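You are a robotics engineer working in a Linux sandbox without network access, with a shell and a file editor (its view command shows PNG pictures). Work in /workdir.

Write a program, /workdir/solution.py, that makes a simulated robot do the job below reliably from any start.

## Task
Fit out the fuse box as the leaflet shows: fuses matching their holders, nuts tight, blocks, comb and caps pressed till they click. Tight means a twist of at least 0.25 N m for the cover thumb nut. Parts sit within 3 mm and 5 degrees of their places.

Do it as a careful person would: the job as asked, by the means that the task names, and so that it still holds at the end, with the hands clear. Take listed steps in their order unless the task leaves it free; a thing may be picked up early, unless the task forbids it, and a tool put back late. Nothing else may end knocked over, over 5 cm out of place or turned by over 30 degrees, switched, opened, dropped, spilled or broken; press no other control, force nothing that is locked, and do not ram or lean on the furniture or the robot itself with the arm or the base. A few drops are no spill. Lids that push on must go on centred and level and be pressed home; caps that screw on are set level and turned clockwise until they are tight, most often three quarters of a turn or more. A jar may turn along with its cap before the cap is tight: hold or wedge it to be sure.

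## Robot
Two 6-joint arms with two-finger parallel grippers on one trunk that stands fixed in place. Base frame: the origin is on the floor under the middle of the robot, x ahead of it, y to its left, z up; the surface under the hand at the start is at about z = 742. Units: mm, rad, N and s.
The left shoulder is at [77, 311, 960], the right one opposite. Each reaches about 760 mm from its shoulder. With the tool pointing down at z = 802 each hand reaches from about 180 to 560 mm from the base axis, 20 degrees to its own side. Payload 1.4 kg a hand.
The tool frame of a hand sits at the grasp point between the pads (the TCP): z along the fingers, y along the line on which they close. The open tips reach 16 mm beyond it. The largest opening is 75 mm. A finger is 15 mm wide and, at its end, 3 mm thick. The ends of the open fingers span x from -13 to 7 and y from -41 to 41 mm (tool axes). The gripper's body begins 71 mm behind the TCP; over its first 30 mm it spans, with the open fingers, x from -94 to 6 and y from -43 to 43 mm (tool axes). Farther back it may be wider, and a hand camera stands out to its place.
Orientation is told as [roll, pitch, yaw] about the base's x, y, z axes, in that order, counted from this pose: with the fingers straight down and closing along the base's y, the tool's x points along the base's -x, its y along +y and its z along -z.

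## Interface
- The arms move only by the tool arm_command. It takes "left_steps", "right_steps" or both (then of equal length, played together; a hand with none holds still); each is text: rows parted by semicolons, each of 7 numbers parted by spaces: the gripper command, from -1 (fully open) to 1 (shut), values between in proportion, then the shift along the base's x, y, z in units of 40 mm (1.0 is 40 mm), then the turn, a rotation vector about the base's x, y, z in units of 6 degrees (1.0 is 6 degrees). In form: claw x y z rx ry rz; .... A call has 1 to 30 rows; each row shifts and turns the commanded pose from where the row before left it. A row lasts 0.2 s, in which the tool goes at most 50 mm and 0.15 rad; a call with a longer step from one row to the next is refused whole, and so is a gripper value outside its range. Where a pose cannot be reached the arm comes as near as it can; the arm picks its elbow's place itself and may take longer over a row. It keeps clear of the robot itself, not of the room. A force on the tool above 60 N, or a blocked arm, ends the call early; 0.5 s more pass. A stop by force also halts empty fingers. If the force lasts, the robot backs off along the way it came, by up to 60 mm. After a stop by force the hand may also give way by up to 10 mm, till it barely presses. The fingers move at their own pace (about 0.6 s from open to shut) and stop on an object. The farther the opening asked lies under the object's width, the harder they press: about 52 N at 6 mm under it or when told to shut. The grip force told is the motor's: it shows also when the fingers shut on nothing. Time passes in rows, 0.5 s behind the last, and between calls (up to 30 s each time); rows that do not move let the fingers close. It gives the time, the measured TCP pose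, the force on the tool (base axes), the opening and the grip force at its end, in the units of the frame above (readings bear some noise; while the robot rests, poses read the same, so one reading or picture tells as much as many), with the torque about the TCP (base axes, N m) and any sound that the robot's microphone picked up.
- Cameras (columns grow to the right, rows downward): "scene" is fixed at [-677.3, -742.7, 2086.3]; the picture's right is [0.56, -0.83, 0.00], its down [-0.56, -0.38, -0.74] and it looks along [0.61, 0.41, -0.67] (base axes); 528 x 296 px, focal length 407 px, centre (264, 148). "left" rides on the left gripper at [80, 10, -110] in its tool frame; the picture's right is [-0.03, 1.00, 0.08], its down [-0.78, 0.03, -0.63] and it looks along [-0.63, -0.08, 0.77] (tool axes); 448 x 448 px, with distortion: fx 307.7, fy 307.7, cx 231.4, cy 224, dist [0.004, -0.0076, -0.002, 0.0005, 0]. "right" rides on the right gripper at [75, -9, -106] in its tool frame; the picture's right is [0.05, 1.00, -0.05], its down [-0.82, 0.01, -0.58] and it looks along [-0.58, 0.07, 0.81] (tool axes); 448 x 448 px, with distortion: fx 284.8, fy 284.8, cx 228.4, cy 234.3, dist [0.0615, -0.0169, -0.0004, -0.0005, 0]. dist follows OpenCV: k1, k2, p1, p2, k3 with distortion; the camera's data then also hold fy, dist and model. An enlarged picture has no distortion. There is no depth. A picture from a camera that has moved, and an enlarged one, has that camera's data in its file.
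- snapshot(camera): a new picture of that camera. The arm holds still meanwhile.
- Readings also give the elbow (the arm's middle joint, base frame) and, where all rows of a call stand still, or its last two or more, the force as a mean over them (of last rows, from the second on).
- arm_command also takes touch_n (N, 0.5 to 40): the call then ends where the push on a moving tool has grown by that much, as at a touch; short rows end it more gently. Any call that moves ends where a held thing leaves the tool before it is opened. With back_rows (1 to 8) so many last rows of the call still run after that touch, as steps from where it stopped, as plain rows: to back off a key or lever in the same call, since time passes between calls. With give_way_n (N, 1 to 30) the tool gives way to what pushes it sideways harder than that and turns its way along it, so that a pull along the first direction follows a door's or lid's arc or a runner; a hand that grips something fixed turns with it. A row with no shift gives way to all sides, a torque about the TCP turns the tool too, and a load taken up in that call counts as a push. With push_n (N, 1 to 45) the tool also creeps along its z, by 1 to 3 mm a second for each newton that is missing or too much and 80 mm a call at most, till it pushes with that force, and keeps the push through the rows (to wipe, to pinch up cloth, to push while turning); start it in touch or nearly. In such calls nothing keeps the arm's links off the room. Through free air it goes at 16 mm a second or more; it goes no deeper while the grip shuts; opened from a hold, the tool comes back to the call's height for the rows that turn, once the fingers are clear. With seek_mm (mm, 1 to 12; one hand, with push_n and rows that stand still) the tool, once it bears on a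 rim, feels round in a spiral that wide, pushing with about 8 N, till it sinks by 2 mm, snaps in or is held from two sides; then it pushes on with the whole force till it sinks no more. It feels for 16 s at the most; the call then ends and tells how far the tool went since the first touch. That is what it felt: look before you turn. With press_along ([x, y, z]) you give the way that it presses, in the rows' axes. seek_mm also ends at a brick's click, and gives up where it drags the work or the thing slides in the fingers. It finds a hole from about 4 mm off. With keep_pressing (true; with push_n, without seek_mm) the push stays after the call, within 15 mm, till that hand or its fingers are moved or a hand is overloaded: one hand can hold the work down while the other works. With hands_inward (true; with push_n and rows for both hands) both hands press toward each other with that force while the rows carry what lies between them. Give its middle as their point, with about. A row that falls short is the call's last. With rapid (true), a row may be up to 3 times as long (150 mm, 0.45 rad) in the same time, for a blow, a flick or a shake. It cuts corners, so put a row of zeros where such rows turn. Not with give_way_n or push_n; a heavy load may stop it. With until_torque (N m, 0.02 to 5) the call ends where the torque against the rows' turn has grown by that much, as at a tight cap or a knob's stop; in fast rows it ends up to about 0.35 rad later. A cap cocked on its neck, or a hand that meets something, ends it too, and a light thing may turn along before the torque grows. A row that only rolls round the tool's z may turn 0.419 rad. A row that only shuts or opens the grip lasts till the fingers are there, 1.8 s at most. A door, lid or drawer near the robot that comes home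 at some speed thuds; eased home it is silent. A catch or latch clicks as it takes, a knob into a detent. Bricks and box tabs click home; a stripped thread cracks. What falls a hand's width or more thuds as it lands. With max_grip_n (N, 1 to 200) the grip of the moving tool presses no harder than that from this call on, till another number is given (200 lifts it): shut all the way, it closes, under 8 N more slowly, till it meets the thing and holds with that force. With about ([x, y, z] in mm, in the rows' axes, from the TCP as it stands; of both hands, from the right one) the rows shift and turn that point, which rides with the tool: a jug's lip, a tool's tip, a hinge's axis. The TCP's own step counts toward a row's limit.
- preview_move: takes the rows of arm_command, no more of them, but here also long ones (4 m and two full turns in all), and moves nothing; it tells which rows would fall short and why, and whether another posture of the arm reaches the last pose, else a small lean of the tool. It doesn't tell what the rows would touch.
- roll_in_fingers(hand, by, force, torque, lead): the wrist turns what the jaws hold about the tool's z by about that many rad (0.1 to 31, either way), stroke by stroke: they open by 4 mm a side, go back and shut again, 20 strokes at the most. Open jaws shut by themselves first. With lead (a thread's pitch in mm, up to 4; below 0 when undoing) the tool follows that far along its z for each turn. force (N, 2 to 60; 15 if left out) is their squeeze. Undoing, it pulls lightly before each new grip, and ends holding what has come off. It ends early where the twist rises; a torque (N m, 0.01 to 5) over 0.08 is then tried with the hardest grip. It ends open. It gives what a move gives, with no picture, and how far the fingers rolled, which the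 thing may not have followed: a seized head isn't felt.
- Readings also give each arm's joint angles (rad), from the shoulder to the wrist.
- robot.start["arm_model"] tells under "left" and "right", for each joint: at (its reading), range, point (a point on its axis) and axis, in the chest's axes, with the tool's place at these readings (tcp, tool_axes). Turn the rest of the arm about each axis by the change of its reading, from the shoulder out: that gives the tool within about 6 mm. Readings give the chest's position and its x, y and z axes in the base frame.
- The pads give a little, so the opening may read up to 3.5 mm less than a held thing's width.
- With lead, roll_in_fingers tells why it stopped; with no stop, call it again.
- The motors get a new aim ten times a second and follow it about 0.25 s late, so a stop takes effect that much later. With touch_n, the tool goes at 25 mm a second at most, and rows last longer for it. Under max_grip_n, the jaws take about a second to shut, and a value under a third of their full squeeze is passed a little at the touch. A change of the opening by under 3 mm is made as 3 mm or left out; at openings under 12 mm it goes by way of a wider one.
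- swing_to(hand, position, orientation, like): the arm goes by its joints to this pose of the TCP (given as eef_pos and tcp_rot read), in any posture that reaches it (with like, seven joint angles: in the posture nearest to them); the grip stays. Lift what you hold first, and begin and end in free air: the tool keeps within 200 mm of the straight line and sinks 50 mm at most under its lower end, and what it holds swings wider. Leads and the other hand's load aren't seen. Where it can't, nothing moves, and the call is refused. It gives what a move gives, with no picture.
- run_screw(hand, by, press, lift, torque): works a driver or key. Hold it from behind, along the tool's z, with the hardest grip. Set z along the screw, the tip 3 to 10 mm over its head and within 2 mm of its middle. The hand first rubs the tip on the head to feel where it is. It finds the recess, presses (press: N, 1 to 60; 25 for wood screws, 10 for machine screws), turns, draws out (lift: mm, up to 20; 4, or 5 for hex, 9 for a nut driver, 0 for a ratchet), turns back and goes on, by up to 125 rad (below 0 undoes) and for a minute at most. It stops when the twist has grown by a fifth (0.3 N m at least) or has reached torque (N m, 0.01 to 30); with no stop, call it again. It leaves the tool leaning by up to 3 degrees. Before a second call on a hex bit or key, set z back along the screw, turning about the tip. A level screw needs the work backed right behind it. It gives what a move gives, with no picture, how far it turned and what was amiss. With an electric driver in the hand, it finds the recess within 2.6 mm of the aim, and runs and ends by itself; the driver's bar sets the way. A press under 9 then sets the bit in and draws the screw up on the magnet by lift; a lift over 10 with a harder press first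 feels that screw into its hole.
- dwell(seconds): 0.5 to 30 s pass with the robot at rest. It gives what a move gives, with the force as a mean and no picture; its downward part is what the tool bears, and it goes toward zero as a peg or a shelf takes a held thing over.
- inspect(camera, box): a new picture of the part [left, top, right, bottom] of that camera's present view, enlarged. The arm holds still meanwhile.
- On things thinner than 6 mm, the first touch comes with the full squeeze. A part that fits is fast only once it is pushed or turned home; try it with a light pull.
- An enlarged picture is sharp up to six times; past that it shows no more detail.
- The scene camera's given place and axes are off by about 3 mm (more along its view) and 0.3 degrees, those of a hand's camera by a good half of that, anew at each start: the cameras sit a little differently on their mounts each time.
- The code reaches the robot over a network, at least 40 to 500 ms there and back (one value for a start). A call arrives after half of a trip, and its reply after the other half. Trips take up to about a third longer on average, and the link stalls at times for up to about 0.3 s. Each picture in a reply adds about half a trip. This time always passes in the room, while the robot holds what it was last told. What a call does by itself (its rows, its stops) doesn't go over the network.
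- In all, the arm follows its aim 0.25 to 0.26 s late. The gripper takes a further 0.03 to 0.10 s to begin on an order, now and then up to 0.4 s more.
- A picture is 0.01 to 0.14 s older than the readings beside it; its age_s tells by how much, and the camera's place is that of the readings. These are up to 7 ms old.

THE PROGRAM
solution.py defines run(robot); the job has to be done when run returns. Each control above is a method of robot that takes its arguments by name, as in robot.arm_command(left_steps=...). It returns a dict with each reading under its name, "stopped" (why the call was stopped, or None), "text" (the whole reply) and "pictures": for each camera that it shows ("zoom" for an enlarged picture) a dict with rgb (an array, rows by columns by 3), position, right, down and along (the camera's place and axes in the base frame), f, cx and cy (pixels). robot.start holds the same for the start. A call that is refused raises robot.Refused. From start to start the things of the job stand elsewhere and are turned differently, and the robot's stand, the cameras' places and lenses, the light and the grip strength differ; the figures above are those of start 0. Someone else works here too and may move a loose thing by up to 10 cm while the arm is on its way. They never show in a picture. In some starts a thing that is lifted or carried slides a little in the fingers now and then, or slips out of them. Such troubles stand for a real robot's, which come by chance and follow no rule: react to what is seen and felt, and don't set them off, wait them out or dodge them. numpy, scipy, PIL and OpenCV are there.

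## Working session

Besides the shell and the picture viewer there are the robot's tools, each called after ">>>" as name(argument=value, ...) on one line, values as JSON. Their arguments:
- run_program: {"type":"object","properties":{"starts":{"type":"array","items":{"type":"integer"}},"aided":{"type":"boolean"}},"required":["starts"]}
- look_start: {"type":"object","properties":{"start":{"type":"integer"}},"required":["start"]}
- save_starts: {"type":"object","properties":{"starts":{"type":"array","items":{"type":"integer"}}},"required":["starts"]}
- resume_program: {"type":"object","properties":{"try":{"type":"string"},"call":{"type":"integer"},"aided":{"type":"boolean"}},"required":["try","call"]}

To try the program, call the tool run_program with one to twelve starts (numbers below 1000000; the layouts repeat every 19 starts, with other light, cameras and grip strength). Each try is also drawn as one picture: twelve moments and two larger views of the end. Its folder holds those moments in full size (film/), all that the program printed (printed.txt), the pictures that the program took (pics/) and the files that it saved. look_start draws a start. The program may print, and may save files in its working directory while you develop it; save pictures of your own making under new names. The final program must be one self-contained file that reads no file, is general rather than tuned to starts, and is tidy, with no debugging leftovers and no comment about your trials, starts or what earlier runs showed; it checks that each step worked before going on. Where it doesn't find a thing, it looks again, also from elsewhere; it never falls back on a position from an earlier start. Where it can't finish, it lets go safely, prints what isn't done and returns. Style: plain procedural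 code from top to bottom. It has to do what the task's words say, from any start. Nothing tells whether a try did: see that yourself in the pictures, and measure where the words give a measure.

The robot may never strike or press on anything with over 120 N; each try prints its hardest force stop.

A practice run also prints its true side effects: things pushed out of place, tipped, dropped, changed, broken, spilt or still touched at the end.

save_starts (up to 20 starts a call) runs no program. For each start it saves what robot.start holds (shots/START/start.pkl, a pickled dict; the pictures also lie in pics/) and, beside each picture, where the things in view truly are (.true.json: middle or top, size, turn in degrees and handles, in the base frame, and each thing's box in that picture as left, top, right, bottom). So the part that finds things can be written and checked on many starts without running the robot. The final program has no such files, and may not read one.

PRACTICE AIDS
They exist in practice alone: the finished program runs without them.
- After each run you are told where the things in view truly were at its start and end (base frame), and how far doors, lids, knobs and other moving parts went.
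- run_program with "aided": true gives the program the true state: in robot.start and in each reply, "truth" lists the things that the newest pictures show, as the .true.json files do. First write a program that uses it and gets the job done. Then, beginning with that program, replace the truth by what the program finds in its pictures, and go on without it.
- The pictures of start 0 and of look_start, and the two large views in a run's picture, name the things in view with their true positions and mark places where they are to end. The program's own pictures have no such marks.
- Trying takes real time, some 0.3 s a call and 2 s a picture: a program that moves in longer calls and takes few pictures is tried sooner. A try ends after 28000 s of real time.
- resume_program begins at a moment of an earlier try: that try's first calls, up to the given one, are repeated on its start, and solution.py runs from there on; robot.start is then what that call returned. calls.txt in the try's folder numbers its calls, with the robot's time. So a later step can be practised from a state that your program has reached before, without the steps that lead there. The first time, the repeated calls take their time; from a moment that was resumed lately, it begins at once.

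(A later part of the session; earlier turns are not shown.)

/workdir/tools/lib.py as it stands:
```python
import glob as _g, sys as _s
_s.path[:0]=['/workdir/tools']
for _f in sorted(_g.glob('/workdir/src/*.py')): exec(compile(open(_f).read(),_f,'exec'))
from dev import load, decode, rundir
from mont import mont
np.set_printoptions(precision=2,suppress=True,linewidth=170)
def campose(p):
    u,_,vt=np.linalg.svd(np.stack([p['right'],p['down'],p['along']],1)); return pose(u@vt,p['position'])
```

>>> run_program(starts=[1,2,3,4,5,6,7,8,9,29,11,12], aided=true)

```text
start 1: the program ran to its end; ended at 118 s after 105 calls; force stops 0; side effects: none; picture: runs/008_start1/film.png
truly, at the start (base frame, mm): blue cartridge fuse middle [575.0, 505.0, 754.0], turned 88.0 degrees; red cartridge fuse middle [351.0, 164.0, 754.0], turned 94.0 degrees; green cartridge fuse middle [373.0, 309.0, 754.0], turned 36.0 degrees; yellow cartridge fuse middle [528.0, 420.0, 754.0], turned -110.0 degrees; fuse box cover middle [543.0, -196.0, 758.0], turned -77.0 degrees; blue fuse holder middle [460.0, 473.0, 745.0], turned -92.0 degrees; fuse cap middle [457.0, -249.0, 745.0], turned 135.0 degrees; red fuse holder middle [437.0, 368.0, 745.0], turned 96.0 degrees; fuse cap middle [382.0, 184.0, 745.0], turned 81.0 degrees; green fuse holder middle [268.0, 365.0, 745.0], turned 174.0 degrees; yellow fuse holder middle [614.0, 569.0, 745.0], turned -79.0 degrees; fuse cap middle [379.0, -44.0, 745.0], turned -69.0 degrees; isolator block middle [488.0, 274.0, 767.0], turned -108.0 degrees; busbar comb middle [731.0, 316.0, 739.0], turned 59.0 degrees; cover thumb nut middle [363.0, -252.0, 741.0], turned -57.0 degrees; cover thumb nut middle [666.0, 212.0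, 741.0], turned -96.0 degrees
truly, at the end (base frame, mm): blue cartridge fuse middle [575.0, 505.0, 754.0], turned 88.0 degrees; red cartridge fuse middle [351.0, 164.0, 754.0], turned 94.0 degrees; green cartridge fuse middle [373.0, 309.0, 754.0], turned 36.0 degrees; yellow cartridge fuse middle [528.0, 420.0, 754.0], turned -110.0 degrees; fuse box cover middle [543.0, -196.0, 758.0], turned -77.0 degrees; blue fuse holder middle [460.0, 473.0, 745.0], turned -92.0 degrees; fuse cap middle [457.0, -249.0, 745.0], turned 135.0 degrees; red fuse holder middle [437.0, 368.0, 745.0], turned 96.0 degrees; fuse cap middle [382.0, 184.0, 745.0], turned 81.0 degrees; green fuse holder middle [268.0, 365.0, 745.0], turned 174.0 degrees; fuse cap middle [466.0, -402.0, 745.0], turned -6.0 degrees; yellow fuse holder middle [614.0, 569.0, 745.0], turned -79.0 degrees; fuse cap middle [379.0, -44.0, 745.0], turned -69.0 degrees; isolator block middle [488.0, 274.0, 767.0], turned -108.0 degrees; busbar comb middle [731.0, 316.0, 739.0], turned 59.0 degrees; cover thumb nut middle [363.0, -252.0, 741.0], turned -57.0 degrees

start 2: the program ran to its end; ended at 104 s after 105 calls; force stops 0; side effects: none; picture: runs/008_start2/film.png
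truly, at the start (base frame, mm): red cartridge fuse middle [444.0, 589.0, 754.0], turned -2.0 degrees; green cartridge fuse middle [418.0, 646.0, 754.0], turned -116.0 degrees; yellow cartridge fuse middle [289.0, 185.0, 754.0], turned 39.0 degrees; fuse box cover middle [530.0, -151.0, 758.0], turned -79.0 degrees; blue fuse holder middle [413.0, 466.0, 762.0], turned -77.0 degrees; red fuse holder middle [442.0, 316.0, 762.0], turned -53.0 degrees; fuse cap middle [644.0, 2.0, 746.0], turned -54.0 degrees; green fuse holder middle [576.0, 547.0, 746.0], turned -81.0 degrees; fuse cap middle [366.0, -207.0, 746.0], turned -3.0 degrees; yellow fuse holder middle [308.0, 539.0, 746.0], turned -58.0 degrees; fuse cap middle [497.0, -313.0, 746.0], turned 67.0 degrees; isolator block middle [283.0, 373.0, 753.0], turned 78.0 degrees; busbar comb middle [691.0, 450.0, 740.0], turned -3.0 degrees; cover thumb nut middle [376.0, -78.0, 742.0], turned 99.0 degrees; cover thumb nut middle [663.0, -104.0, 742.0], turned 52.0 degrees; fuse box base middle [511.0, 121.0, 780.0], turned -86.0 degrees
truly, at the end (base frame, mm): red cartridge fuse middle [444.0, 589.0, 754.0], turned -2.0 degrees; green cartridge fuse middle [418.0, 646.0, 754.0], turned -116.0 degrees; yellow cartridge fuse middle [289.0, 185.0, 754.0], turned 39.0 degrees; fuse box cover middle [530.0, -151.0, 758.0], turned -79.0 degrees; blue fuse holder middle [413.0, 466.0, 762.0], turned -77.0 degrees; red fuse holder middle [442.0, 316.0, 762.0], turned -53.0 degrees; fuse cap middle [644.0, 2.0, 746.0], turned -54.0 degrees; green fuse holder middle [576.0, 547.0, 746.0], turned -81.0 degrees; fuse cap middle [366.0, -207.0, 746.0], turned -3.0 degrees; yellow fuse holder middle [308.0, 539.0, 746.0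], turned -58.0 degrees; fuse cap middle [497.0, -313.0, 746.0], turned 67.0 degrees; isolator block middle [283.0, 373.0, 753.0], turned 78.0 degrees; busbar comb middle [691.0, 450.0, 740.0], turned -3.0 degrees; cover thumb nut middle [376.0, -78.0, 742.0], turned 99.0 degrees; cover thumb nut middle [663.0, -104.0, 742.0], turned 52.0 degrees; fuse box base middle [511.0, 121.0, 780.0], turned -86.0 degrees

start 3: the program ran to its end; ended at 117 s after 105 calls; force stops 0; side effects: none; picture: runs/008_start3/film.png
truly, at the start (base frame, mm): blue cartridge fuse middle [473.0, 571.0, 755.0], turned -37.0 degrees; green cartridge fuse middle [426.0, 454.0, 755.0], turned 8.0 degrees; yellow cartridge fuse middle [412.0, 397.0, 755.0], turned -107.0 degrees; fuse box cover middle [609.0, -160.0, 759.0], turned -84.0 degrees; blue fuse holder middle [340.0, 527.0, 747.0], turned -3.0 degrees; fuse cap middle [717.0, -72.0, 746.0], turned -124.0 degrees; red fuse holder middle [420.0, 306.0, 747.0], turned 2.0 degrees; fuse cap middle [741.0, -273.0, 746.0], turned -118.0 degrees; green fuse holder middle [436.0, 81.0, 747.0], turned 138.0 degrees; yellow fuse holder middle [670.0, 605.0, 747.0], turned -149.0 degrees; fuse cap middle [439.0, -301.0, 746.0], turned 118.0 degrees; isolator block middle [520.0, 297.0, 768.0], turned -98.0 degrees; busbar comb middle [506.0, 408.0, 741.0], turned 143.0 degrees; cover thumb nut middle [586.0, -303.0, 743.0], turned -44.0 degrees; cover thumb nut middle [479.0, -46.0, 743.0], turned -47.0 degrees; fuse box base middle [599.0, 123.0, 782.0], turned -84.0 degrees
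truly, at the end (base frame, mm): blue cartridge fuse middle [473.0, 571.0, 755.0], turned -37.0 degrees; red cartridge fuse middle [744.0, 141.0, 755.0], turned 169.0 degrees; green cartridge fuse middle [426.0, 454.0, 755.0], turned 8.0 degrees; yellow cartridge fuse middle [412.0, 397.0, 755.0], turned -107.0 degrees; fuse box cover middle [609.0, -160.0, 759.0], turned -84.0 degrees; blue fuse holder middle [340.0, 527.0, 747.0], turned -3.0 degrees; red fuse holder middle [420.0, 306.0, 747.0], turned 2.0 degrees; fuse cap middle [741.0, -273.0, 746.0], turned -118.0 degrees; green fuse holder middle [436.0, 81.0, 747.0], turned 138.0 degrees; fuse cap middle [722.0, 179.0, 746.0], turned 4.0 degrees; yellow fuse holder middle [670.0, 605.0, 747.0], turned -149.0 degrees; fuse cap middle [439.0, -301.0, 746.0], turned 118.0 degrees; isolator block middle [520.0, 297.0, 768.0], turned -98.0 degrees; busbar comb middle [506.0, 408.0, 741.0], turned 143.0 degrees; cover thumb nut middle [586.0, -303.0, 743.0], turned -44.0 degrees; cover thumb nut middle [479.0, -46.0, 743.0], turned -47.0 degrees

start 4: the program ran to its end; ended at 119 s after 105 calls; force stops 0; side effects: none; picture: runs/008_start4/film.png
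truly, at the start (base frame, mm): blue cartridge fuse middle [466.0, 159.0, 754.0], turned -42.0 degrees; red cartridge fuse middle [722.0, -9.0, 754.0], turned 8.0 degrees; green cartridge fuse middle [601.0, 433.0, 754.0], turned 56.0 degrees; yellow cartridge fuse middle [556.0, 411.0, 754.0], turned -49.0 degrees; fuse box cover middle [580.0, -353.0, 758.0], turned -88.0 degrees; blue fuse holder middle [475.0, 246.0, 746.0], turned -176.0 degrees; fuse cap middle [430.0, -451.0, 746.0], turned -124.0 degrees; red fuse holder middle [446.0, 520.0, 746.0], turned 100.0 degrees; fuse cap middle [477.0, -222.0, 746.0], turned -153.0 degrees; green fuse holder middle [304.0, 306.0, 746.0], turned -128.0 degrees; fuse cap middle [325.0, -197.0, 746.0], turned -29.0 degrees; yellow fuse holder middle [767.0, 249.0, 746.0], turned 162.0 degrees; isolator block middle [382.0, -51.0, 753.0], turned -7.0 degrees; busbar comb middle [328.0, 125.0, 741.0], turned 35.0 degrees; cover thumb nut middle [328.0, -255.0, 743.0], turned 123.0 degrees; cover thumb nut middle [515.0, -520.0, 743.0], turned 50.0 degrees
truly, at the end (base frame, mm): blue cartridge fuse middle [466.0, 159.0, 754.0], turned -42.0 degrees; red cartridge fuse middle [722.0, -9.0, 754.0], turned 8.0 degrees; green cartridge fuse middle [601.0, 433.0, 754.0], turned 56.0 degrees; yellow cartridge fuse middle [556.0, 411.0, 754.0], turned -49.0 degrees; fuse box cover middle [580.0, -353.0, 758.0], turned -88.0 degrees; blue fuse holder middle [475.0, 246.0, 746.0], turned -176.0 degrees; fuse cap middle [430.0, -451.0, 746.0], turned -124.0 degrees; red fuse holder middle [446.0, 520.0, 746.0], turned 100.0 degrees; fuse cap middle [477.0, -222.0, 746.0], turned -153.0 degrees; green fuse holder middle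 [304.0, 306.0, 746.0], turned -128.0 degrees; fuse cap middle [325.0, -197.0, 746.0], turned -29.0 degrees; yellow fuse holder middle [767.0, 249.0, 746.0], turned 162.0 degrees; fuse cap middle [607.0, -219.0, 746.0], turned 101.0 degrees; isolator block middle [382.0, -51.0, 753.0], turned -7.0 degrees; busbar comb middle [328.0, 125.0, 741.0], turned 35.0 degrees; cover thumb nut middle [328.0, -255.0, 743.0], turned 123.0 degrees

start 5: the program ran to its end; ended at 105 s after 105 calls; force stops 0; side effects: none; picture: runs/008_start5/film.png
truly, at the start (base frame, mm): blue cartridge fuse middle [733.0, 16.0, 757.0], turned -9.0 degrees; red cartridge fuse middle [492.0, 129.0, 757.0], turned -172.0 degrees; green cartridge fuse middle [456.0, 78.0, 757.0], turned -96.0 degrees; yellow cartridge fuse middle [394.0, 99.0, 757.0], turned 77.0 degrees; fuse box cover middle [668.0, -246.0, 761.0], turned -89.0 degrees; blue fuse holder middle [413.0, -9.0, 749.0], turned 0.0 degrees; fuse cap middle [393.0, -211.0, 749.0], turned -148.0 degrees; red fuse holder middle [552.0, 258.0, 765.0], turned -40.0 degrees; fuse cap middle [579.0, -382.0, 749.0], turned 7.0 degrees; green fuse holder middle [575.0, 362.0, 749.0], turned 9.0 degrees; fuse cap middle [527.0, -289.0, 749.0], turned 71.0 degrees; yellow fuse holder middle [382.0, 236.0, 749.0], turned 22.0 degrees; fuse cap middle [416.0, -132.0, 749.0], turned 152.0 degrees; isolator block middle [441.0, 401.0, 756.0], turned 136.0 degrees; busbar comb middle [785.0, 381.0, 744.0], turned 86.0 degrees; cover thumb nut middle [714.0, -407.0, 745.0], turned -53.0 degrees
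truly, at the end (base frame, mm): blue cartridge fuse middle [733.0, 16.0, 757.0], turned -9.0 degrees; red cartridge fuse middle [492.0, 129.0, 757.0], turned -172.0 degrees; green cartridge fuse middle [456.0, 78.0, 757.0], turned -96.0 degrees; yellow cartridge fuse middle [394.0, 99.0, 757.0], turned 77.0 degrees; fuse box cover middle [668.0, -246.0, 761.0], turned -89.0 degrees; blue fuse holder middle [413.0, -9.0, 749.0], turned 0.0 degrees; fuse cap middle [393.0, -211.0, 749.0], turned -148.0 degrees; red fuse holder middle [552.0, 258.0, 765.0], turned -40.0 degrees; fuse cap middle [579.0, -382.0, 749.0], turned 7.0 degrees; green fuse holder middle [575.0, 362.0, 749.0], turned 9.0 degrees; fuse cap middle [527.0, -289.0, 749.0], turned 71.0 degrees; yellow fuse holder middle [382.0, 236.0, 749.0], turned 22.0 degrees; fuse cap middle [416.0, -132.0, 749.0], turned 152.0 degrees; isolator block middle [441.0, 401.0, 756.0], turned 136.0 degrees; busbar comb middle [785.0, 381.0, 744.0], turned 86.0 degrees; cover thumb nut middle [714.0, -407.0, 745.0], turned -53.0 degrees

start 6: the program ran to its end; ended at 123 s after 105 calls; force stops 0; side effects: none; picture: runs/008_start6/film.png
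truly, at the start (base frame, mm): blue cartridge fuse middle [673.0, 128.0, 758.0], turned -53.0 degrees; red cartridge fuse middle [638.0, 451.0, 758.0], turned -80.0 degrees; fuse box cover middle [547.0, -213.0, 761.0], turned -83.0 degrees; blue fuse holder middle [407.0, 320.0, 749.0], turned -101.0 degrees; fuse cap middle [382.0, -352.0, 749.0], turned 175.0 degrees; red fuse holder middle [364.0, -6.0, 749.0], turned -11.0 degrees; fuse cap middle [407.0, -193.0, 749.0], turned -40.0 degrees; green fuse holder middle [287.0, 322.0, 749.0], turned -173.0 degrees; fuse cap middle [341.0, -150.0, 749.0], turned 174.0 degrees; yellow fuse holder middle [624.0, 502.0, 749.0], turned -89.0 degrees; fuse cap middle [690.0, -429.0, 749.0], turned 179.0 degrees; isolator block middle [360.0, 192.0, 770.0], turned -83.0 degrees; busbar comb middle [415.0, 411.0, 744.0], turned -179.0 degrees; cover thumb nut middle [660.0, -97.0, 746.0], turned -155.0 degrees; cover thumb nut middle [719.0, -310.0, 746.0], turned 145.0 degrees; fuse box base middle [538.0, 53.0, 783.0], turned -87.0 degrees
truly, at the end (base frame, mm): blue cartridge fuse middle [673.0, 128.0, 758.0], turned -53.0 degrees; red cartridge fuse middle [638.0, 451.0, 758.0], turned -80.0 degrees; fuse box cover middle [547.0, -213.0, 761.0], turned -83.0 degrees; blue fuse holder middle [407.0, 320.0, 749.0], turned -101.0 degrees; fuse cap middle [382.0, -352.0, 749.0], turned 175.0 degrees; red fuse holder middle [364.0, -6.0, 749.0], turned -11.0 degrees; fuse cap middle [407.0, -193.0, 749.0], turned -40.0 degrees; green fuse holder middle [287.0, 322.0, 749.0], turned -173.0 degrees; fuse cap middle [341.0, -150.0, 749.0], turned 174.0 degrees; yellow fuse holder middle [624.0, 502.0, 749.0], turned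 -89.0 degrees; fuse cap middle [690.0, -429.0, 749.0], turned 179.0 degrees; isolator block middle [360.0, 192.0, 770.0], turned -83.0 degrees; busbar comb middle [415.0, 411.0, 744.0], turned -179.0 degrees; cover thumb nut middle [660.0, -97.0, 746.0], turned -155.0 degrees; cover thumb nut middle [719.0, -310.0, 746.0], turned 145.0 degrees; fuse box base middle [538.0, 53.0, 783.0], turned -87.0 degrees

start 7: the program ran to its end; ended at 106 s after 105 calls; force stops 0; side effects: none; picture: runs/008_start7/film.png
truly, at the start (base frame, mm): blue cartridge fuse middle [411.0, 314.0, 753.0], turned 104.0 degrees; red cartridge fuse middle [568.0, 489.0, 753.0], turned -47.0 degrees; fuse box cover middle [582.0, -302.0, 757.0], turned -87.0 degrees; blue fuse holder middle [507.0, 354.0, 746.0], turned -33.0 degrees; fuse cap middle [481.0, -445.0, 745.0], turned 18.0 degrees; red fuse holder middle [482.0, 190.0, 761.0], turned -89.0 degrees; fuse cap middle [417.0, -284.0, 745.0], turned -110.0 degrees; green fuse holder middle [321.0, 315.0, 746.0], turned -120.0 degrees; fuse cap middle [356.0, -63.0, 745.0], turned -3.0 degrees; yellow fuse holder middle [485.0, 258.0, 761.0], turned -112.0 degrees; fuse cap middle [240.0, -378.0, 745.0], turned 106.0 degrees; isolator block middle [321.0, 48.0, 752.0], turned 164.0 degrees; busbar comb middle [713.0, 166.0, 740.0], turned 85.0 degrees; cover thumb nut middle [477.0, -380.0, 742.0], turned 126.0 degrees; cover thumb nut middle [330.0, -328.0, 742.0], turned 22.0 degrees; fuse box base middle [506.0, -34.0, 778.0], turned -114.0 degrees
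truly, at the end (base frame, mm): blue cartridge fuse middle [411.0, 314.0, 753.0], turned 104.0 degrees; red cartridge fuse middle [568.0, 489.0, 753.0], turned -47.0 degrees; green cartridge fuse middle [691.0, 86.0, 753.0], turned -90.0 degrees; yellow cartridge fuse middle [713.0, 29.0, 753.0], turned 166.0 degrees; fuse box cover middle [582.0, -302.0, 757.0], turned -87.0 degrees; blue fuse holder middle [507.0, 354.0, 746.0], turned -33.0 degrees; fuse cap middle [481.0, -445.0, 745.0], turned 18.0 degrees; red fuse holder middle [482.0, 190.0, 761.0], turned -89.0 degrees; fuse cap middle [417.0, -284.0, 745.0], turned -110.0 degrees; green fuse holder middle [321.0, 315.0, 746.0], turned -120.0 degrees; fuse cap middle [356.0, -63.0, 745.0], turned -3.0 degrees; yellow fuse holder middle [485.0, 258.0, 761.0], turned -112.0 degrees; fuse cap middle [240.0, -378.0, 745.0], turned 106.0 degrees; isolator block middle [321.0, 48.0, 752.0], turned 164.0 degrees; busbar comb middle [713.0, 166.0, 740.0], turned 85.0 degrees; cover thumb nut middle [477.0, -380.0, 742.0], turned 126.0 degrees

start 8: the program ran to its end; ended at 106 s after 105 calls; force stops 0; side effects: none; picture: runs/008_start8/film.png
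truly, at the start (base frame, mm): blue cartridge fuse middle [485.0, 189.0, 759.0], turned -123.0 degrees; yellow cartridge fuse middle [459.0, 144.0, 759.0], turned 46.0 degrees; fuse box cover middle [579.0, -288.0, 763.0], turned 89.0 degrees; blue fuse holder middle [484.0, 270.0, 752.0], turned -86.0 degrees; fuse cap middle [369.0, -67.0, 751.0], turned -5.0 degrees; red fuse holder middle [333.0, 34.0, 752.0], turned -58.0 degrees; fuse cap middle [352.0, -408.0, 751.0], turned -93.0 degrees; green fuse holder middle [357.0, 128.0, 752.0], turned -24.0 degrees; fuse cap middle [411.0, -332.0, 751.0], turned 60.0 degrees; yellow fuse holder middle [364.0, 368.0, 752.0], turned -32.0 degrees; fuse cap middle [347.0, -318.0, 751.0], turned 55.0 degrees; isolator block middle [748.0, 167.0, 758.0], turned -89.0 degrees; busbar comb middle [278.0, 202.0, 746.0], turned -44.0 degrees; cover thumb nut middle [381.0, -237.0, 748.0], turned 12.0 degrees; cover thumb nut middle [439.0, -239.0, 748.0], turned -106.0 degrees; fuse box base middle [532.0, -6.0, 784.0], turned -108.0 degrees
truly, at the end (base frame, mm): blue cartridge fuse middle [485.0, 189.0, 759.0], turned -123.0 degrees; red cartridge fuse middle [753.0, 245.0, 759.0], turned 173.0 degrees; green cartridge fuse middle [682.0, 160.0, 759.0], turned -91.0 degrees; yellow cartridge fuse middle [459.0, 144.0, 759.0], turned 46.0 degrees; fuse box cover middle [579.0, -288.0, 763.0], turned 89.0 degrees; blue fuse holder middle [484.0, 270.0, 752.0], turned -86.0 degrees; fuse cap middle [369.0, -67.0, 751.0], turned -5.0 degrees; red fuse holder middle [333.0, 34.0, 752.0], turned -58.0 degrees; fuse cap middle [352.0, -408.0, 751.0], turned -93.0 degrees; green fuse holder middle [357.0, 128.0, 752.0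], turned -24.0 degrees; fuse cap middle [411.0, -332.0, 751.0], turned 60.0 degrees; yellow fuse holder middle [364.0, 368.0, 752.0], turned -32.0 degrees; fuse cap middle [347.0, -318.0, 751.0], turned 55.0 degrees; isolator block middle [748.0, 167.0, 758.0], turned -89.0 degrees; busbar comb middle [278.0, 202.0, 746.0], turned -44.0 degrees; cover thumb nut middle [381.0, -237.0, 748.0], turned 12.0 degrees

start 9: the program ran to its end; ended at 98 s after 105 calls; force stops 0; side effects: none; picture: runs/008_start9/film.png
truly, at the start (base frame, mm): blue cartridge fuse middle [446.0, 204.0, 757.0], turned -54.0 degrees; red cartridge fuse middle [718.0, 394.0, 757.0], turned -163.0 degrees; fuse box cover middle [597.0, -255.0, 761.0], turned -102.0 degrees; blue fuse holder middle [386.0, 376.0, 748.0], turned -2.0 degrees; fuse cap middle [415.0, -99.0, 748.0], turned 169.0 degrees; red fuse holder middle [401.0, -8.0, 748.0], turned -14.0 degrees; fuse cap middle [580.0, -397.0, 748.0], turned 165.0 degrees; green fuse holder middle [484.0, 238.0, 748.0], turned 26.0 degrees; fuse cap middle [629.0, -475.0, 748.0], turned -167.0 degrees; yellow fuse holder middle [534.0, 549.0, 748.0], turned 73.0 degrees; fuse cap middle [529.0, -446.0, 748.0], turned -32.0 degrees; isolator block middle [370.0, 160.0, 756.0], turned 15.0 degrees; busbar comb middle [772.0, 296.0, 742.0], turned -37.0 degrees; cover thumb nut middle [740.0, -73.0, 744.0], turned 41.0 degrees; cover thumb nut middle [386.0, -162.0, 744.0], turned 145.0 degrees
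truly, at the end (base frame, mm): blue cartridge fuse middle [446.0, 204.0, 757.0], turned -54.0 degrees; red cartridge fuse middle [718.0, 394.0, 757.0], turned -163.0 degrees; yellow cartridge fuse middle [572.0, 266.0, 757.0], turned 43.0 degrees; fuse box cover middle [597.0, -255.0, 761.0], turned -102.0 degrees; blue fuse holder middle [386.0, 376.0, 748.0], turned -2.0 degrees; fuse cap middle [415.0, -99.0, 748.0], turned 169.0 degrees; red fuse holder middle [401.0, -8.0, 748.0], turned -14.0 degrees; fuse cap middle [580.0, -397.0, 748.0], turned 165.0 degrees; green fuse holder middle [484.0, 238.0, 748.0], turned 26.0 degrees; fuse cap middle [629.0, -475.0, 748.0], turned -167.0 degrees; yellow fuse holder middle [534.0, 549.0, 748.0], turned 73.0 degrees; fuse cap middle [529.0, -446.0, 748.0], turned -32.0 degrees; isolator block middle [370.0, 160.0, 756.0], turned 15.0 degrees; busbar comb middle [772.0, 296.0, 742.0], turned -37.0 degrees; cover thumb nut middle [740.0, -73.0, 744.0], turned 41.0 degrees; cover thumb nut middle [386.0, -162.0, 744.0], turned 145.0 degrees

start 29: the program ran to its end; ended at 108 s after 105 calls; force stops 0; side effects: none; picture: runs/008_start29/film.png
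truly, at the start (base frame, mm): blue cartridge fuse middle [443.0, 184.0, 758.0], turned -99.0 degrees; red cartridge fuse middle [440.0, 147.0, 758.0], turned -121.0 degrees; yellow cartridge fuse middle [384.0, -169.0, 758.0], turned 21.0 degrees; fuse box cover middle [528.0, -295.0, 762.0], turned -76.0 degrees; blue fuse holder middle [300.0, 2.0, 750.0], turned 27.0 degrees; fuse cap middle [613.0, -184.0, 750.0], turned 59.0 degrees; red fuse holder middle [338.0, 147.0, 766.0], turned -97.0 degrees; fuse cap middle [327.0, -79.0, 750.0], turned -89.0 degrees; green fuse holder middle [299.0, 245.0, 750.0], turned 55.0 degrees; fuse cap middle [289.0, -195.0, 750.0], turned -4.0 degrees; yellow fuse holder middle [601.0, 458.0, 750.0], turned 161.0 degrees; fuse cap middle [224.0, -346.0, 750.0], turned -160.0 degrees; isolator block middle [343.0, 397.0, 757.0], turned -66.0 degrees; busbar comb middle [684.0, 288.0, 745.0], turned -75.0 degrees; cover thumb nut middle [316.0, -226.0, 747.0], turned 65.0 degrees; cover thumb nut middle [462.0, -554.0, 747.0], turned 18.0 degrees
truly, at the end (base frame, mm): blue cartridge fuse middle [443.0, 184.0, 758.0], turned -99.0 degrees; red cartridge fuse middle [440.0, 147.0, 758.0], turned -121.0 degrees; green cartridge fuse middle [598.0, 105.0, 758.0], turned -86.0 degrees; fuse box cover middle [528.0, -295.0, 762.0], turned -76.0 degrees; blue fuse holder middle [300.0, 2.0, 750.0], turned 27.0 degrees; fuse cap middle [613.0, -184.0, 750.0], turned 59.0 degrees; red fuse holder middle [338.0, 147.0, 766.0], turned -97.0 degrees; fuse cap middle [327.0, -79.0, 750.0], turned -89.0 degrees; green fuse holder middle [299.0, 245.0, 750.0], turned 55.0 degrees; fuse cap middle [289.0, -195.0, 750.0], turned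 -4.0 degrees; yellow fuse holder middle [601.0, 458.0, 750.0], turned 161.0 degrees; fuse cap middle [224.0, -346.0, 750.0], turned -160.0 degrees; isolator block middle [343.0, 397.0, 757.0], turned -66.0 degrees; busbar comb middle [684.0, 288.0, 745.0], turned -75.0 degrees; cover thumb nut middle [316.0, -226.0, 747.0], turned 65.0 degrees; cover thumb nut middle [462.0, -554.0, 747.0], turned 18.0 degrees

start 11: the program ran to its end; ended at 97 s after 105 calls; force stops 0; side effects: none; picture: runs/008_start11/film.png
truly, at the start (base frame, mm): blue cartridge fuse middle [381.0, 353.0, 765.0], turned -52.0 degrees; red cartridge fuse middle [498.0, 405.0, 765.0], turned 25.0 degrees; yellow cartridge fuse middle [549.0, 394.0, 765.0], turned -34.0 degrees; fuse box cover middle [646.0, -351.0, 768.0], turned -19.0 degrees; fuse cap middle [367.0, -470.0, 757.0], turned -142.0 degrees; red fuse holder middle [274.0, 423.0, 757.0], turned 167.0 degrees; fuse cap middle [370.0, -265.0, 757.0], turned -176.0 degrees; green fuse holder middle [360.0, 169.0, 757.0], turned -22.0 degrees; fuse cap middle [443.0, -490.0, 757.0], turned -37.0 degrees; yellow fuse holder middle [652.0, 17.0, 757.0], turned -179.0 degrees; fuse cap middle [427.0, -167.0, 757.0], turned -111.0 degrees; isolator block middle [284.0, 284.0, 763.0], turned -112.0 degrees; busbar comb middle [606.0, 348.0, 751.0], turned -84.0 degrees; cover thumb nut middle [395.0, -57.0, 753.0], turned -157.0 degrees; fuse box base middle [511.0, -8.0, 789.0], turned -85.0 degrees; fuse rack middle [519.0, 252.0, 756.0], turned -91.0 degrees
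truly, at the end (base frame, mm): blue cartridge fuse middle [381.0, 353.0, 765.0], turned -52.0 degrees; red cartridge fuse middle [498.0, 405.0, 765.0], turned 25.0 degrees; yellow cartridge fuse middle [549.0, 394.0, 765.0], turned -34.0 degrees; fuse box cover middle [646.0, -351.0, 768.0], turned -19.0 degrees; blue fuse holder middle [503.0, 512.0, 757.0], turned 102.0 degrees; red fuse holder middle [274.0, 423.0, 757.0], turned 167.0 degrees; fuse cap middle [370.0, -265.0, 757.0], turned -176.0 degrees; green fuse holder middle [360.0, 169.0, 757.0], turned -22.0 degrees; yellow fuse holder middle [652.0, 17.0, 757.0], turned -179.0 degrees; fuse cap middle [427.0, -167.0, 757.0], turned -111.0 degrees; isolator block middle [284.0, 284.0, 763.0], turned -112.0 degrees; busbar comb middle [606.0, 348.0, 751.0], turned -84.0 degrees; cover thumb nut middle [625.0, -228.0, 753.0], turned 179.0 degrees; cover thumb nut middle [395.0, -57.0, 753.0], turned -157.0 degrees; fuse box base middle [511.0, -8.0, 789.0], turned -85.0 degrees; fuse rack middle [519.0, 252.0, 756.0], turned -91.0 degrees

start 12: the program ran to its end; ended at 98 s after 105 calls; force stops 0; side effects: none; picture: runs/008_start12/film.png
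truly, at the start (base frame, mm): red cartridge fuse middle [689.0, -109.0, 753.0], turned -171.0 degrees; green cartridge fuse middle [687.0, 54.0, 753.0], turned -167.0 degrees; yellow cartridge fuse middle [471.0, 384.0, 753.0], turned -135.0 degrees; fuse box cover middle [615.0, -296.0, 757.0], turned -108.0 degrees; blue fuse holder middle [348.0, 65.0, 744.0], turned -168.0 degrees; fuse cap middle [715.0, -50.0, 744.0], turned 118.0 degrees; red fuse holder middle [533.0, 380.0, 744.0], turned -175.0 degrees; fuse cap middle [745.0, -437.0, 744.0], turned -105.0 degrees; green fuse holder middle [382.0, 313.0, 744.0], turned 70.0 degrees; fuse cap middle [409.0, -439.0, 744.0], turned -74.0 degrees; yellow fuse holder middle [452.0, 505.0, 744.0], turned 134.0 degrees; fuse cap middle [442.0, -308.0, 744.0], turned -47.0 degrees; isolator block middle [512.0, 194.0, 752.0], turned -174.0 degrees; busbar comb middle [698.0, 445.0, 738.0], turned -132.0 degrees; cover thumb nut middle [433.0, -189.0, 741.0], turned 24.0 degrees; cover thumb nut middle [599.0, -504.0, 741.0], turned -12.0 degrees
truly, at the end (base frame, mm): blue cartridge fuse middle [477.0, 283.0, 753.0], turned 169.0 degrees; red cartridge fuse middle [689.0, -109.0, 753.0], turned -171.0 degrees; green cartridge fuse middle [687.0, 54.0, 753.0], turned -167.0 degrees; yellow cartridge fuse middle [471.0, 384.0, 753.0], turned -135.0 degrees; fuse box cover middle [615.0, -296.0, 757.0], turned -108.0 degrees; blue fuse holder middle [348.0, 65.0, 744.0], turned -168.0 degrees; fuse cap middle [715.0, -50.0, 744.0], turned 118.0 degrees; red fuse holder middle [533.0, 380.0, 744.0], turned -175.0 degrees; fuse cap middle [745.0, -437.0, 744.0], turned -105.0 degrees; green fuse holder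 middle [382.0, 313.0, 744.0], turned 70.0 degrees; fuse cap middle [409.0, -439.0, 744.0], turned -74.0 degrees; yellow fuse holder middle [452.0, 505.0, 744.0], turned 134.0 degrees; fuse cap middle [442.0, -308.0, 744.0], turned -47.0 degrees; isolator block middle [512.0, 194.0, 752.0], turned -174.0 degrees; busbar comb middle [698.0, 445.0, 738.0], turned -132.0 degrees; cover thumb nut middle [433.0, -189.0, 741.0], turned 24.0 degrees
```

```bash
cd /workdir && ls && wc -l src/*.py tools/*.py solution.py
```

```text
pics
runs
shots
solution.py
src
start0
tools
v
  117 src/a_kin.py
   51 src/b_shapes.py
  147 src/c_fit.py
  101 tools/ba.py
   36 tools/dev.py
   39 tools/kin1.py
    8 tools/lib.py
   15 tools/mont.py
   49 tools/pshapes.py
   52 solution.py
  615 total
```

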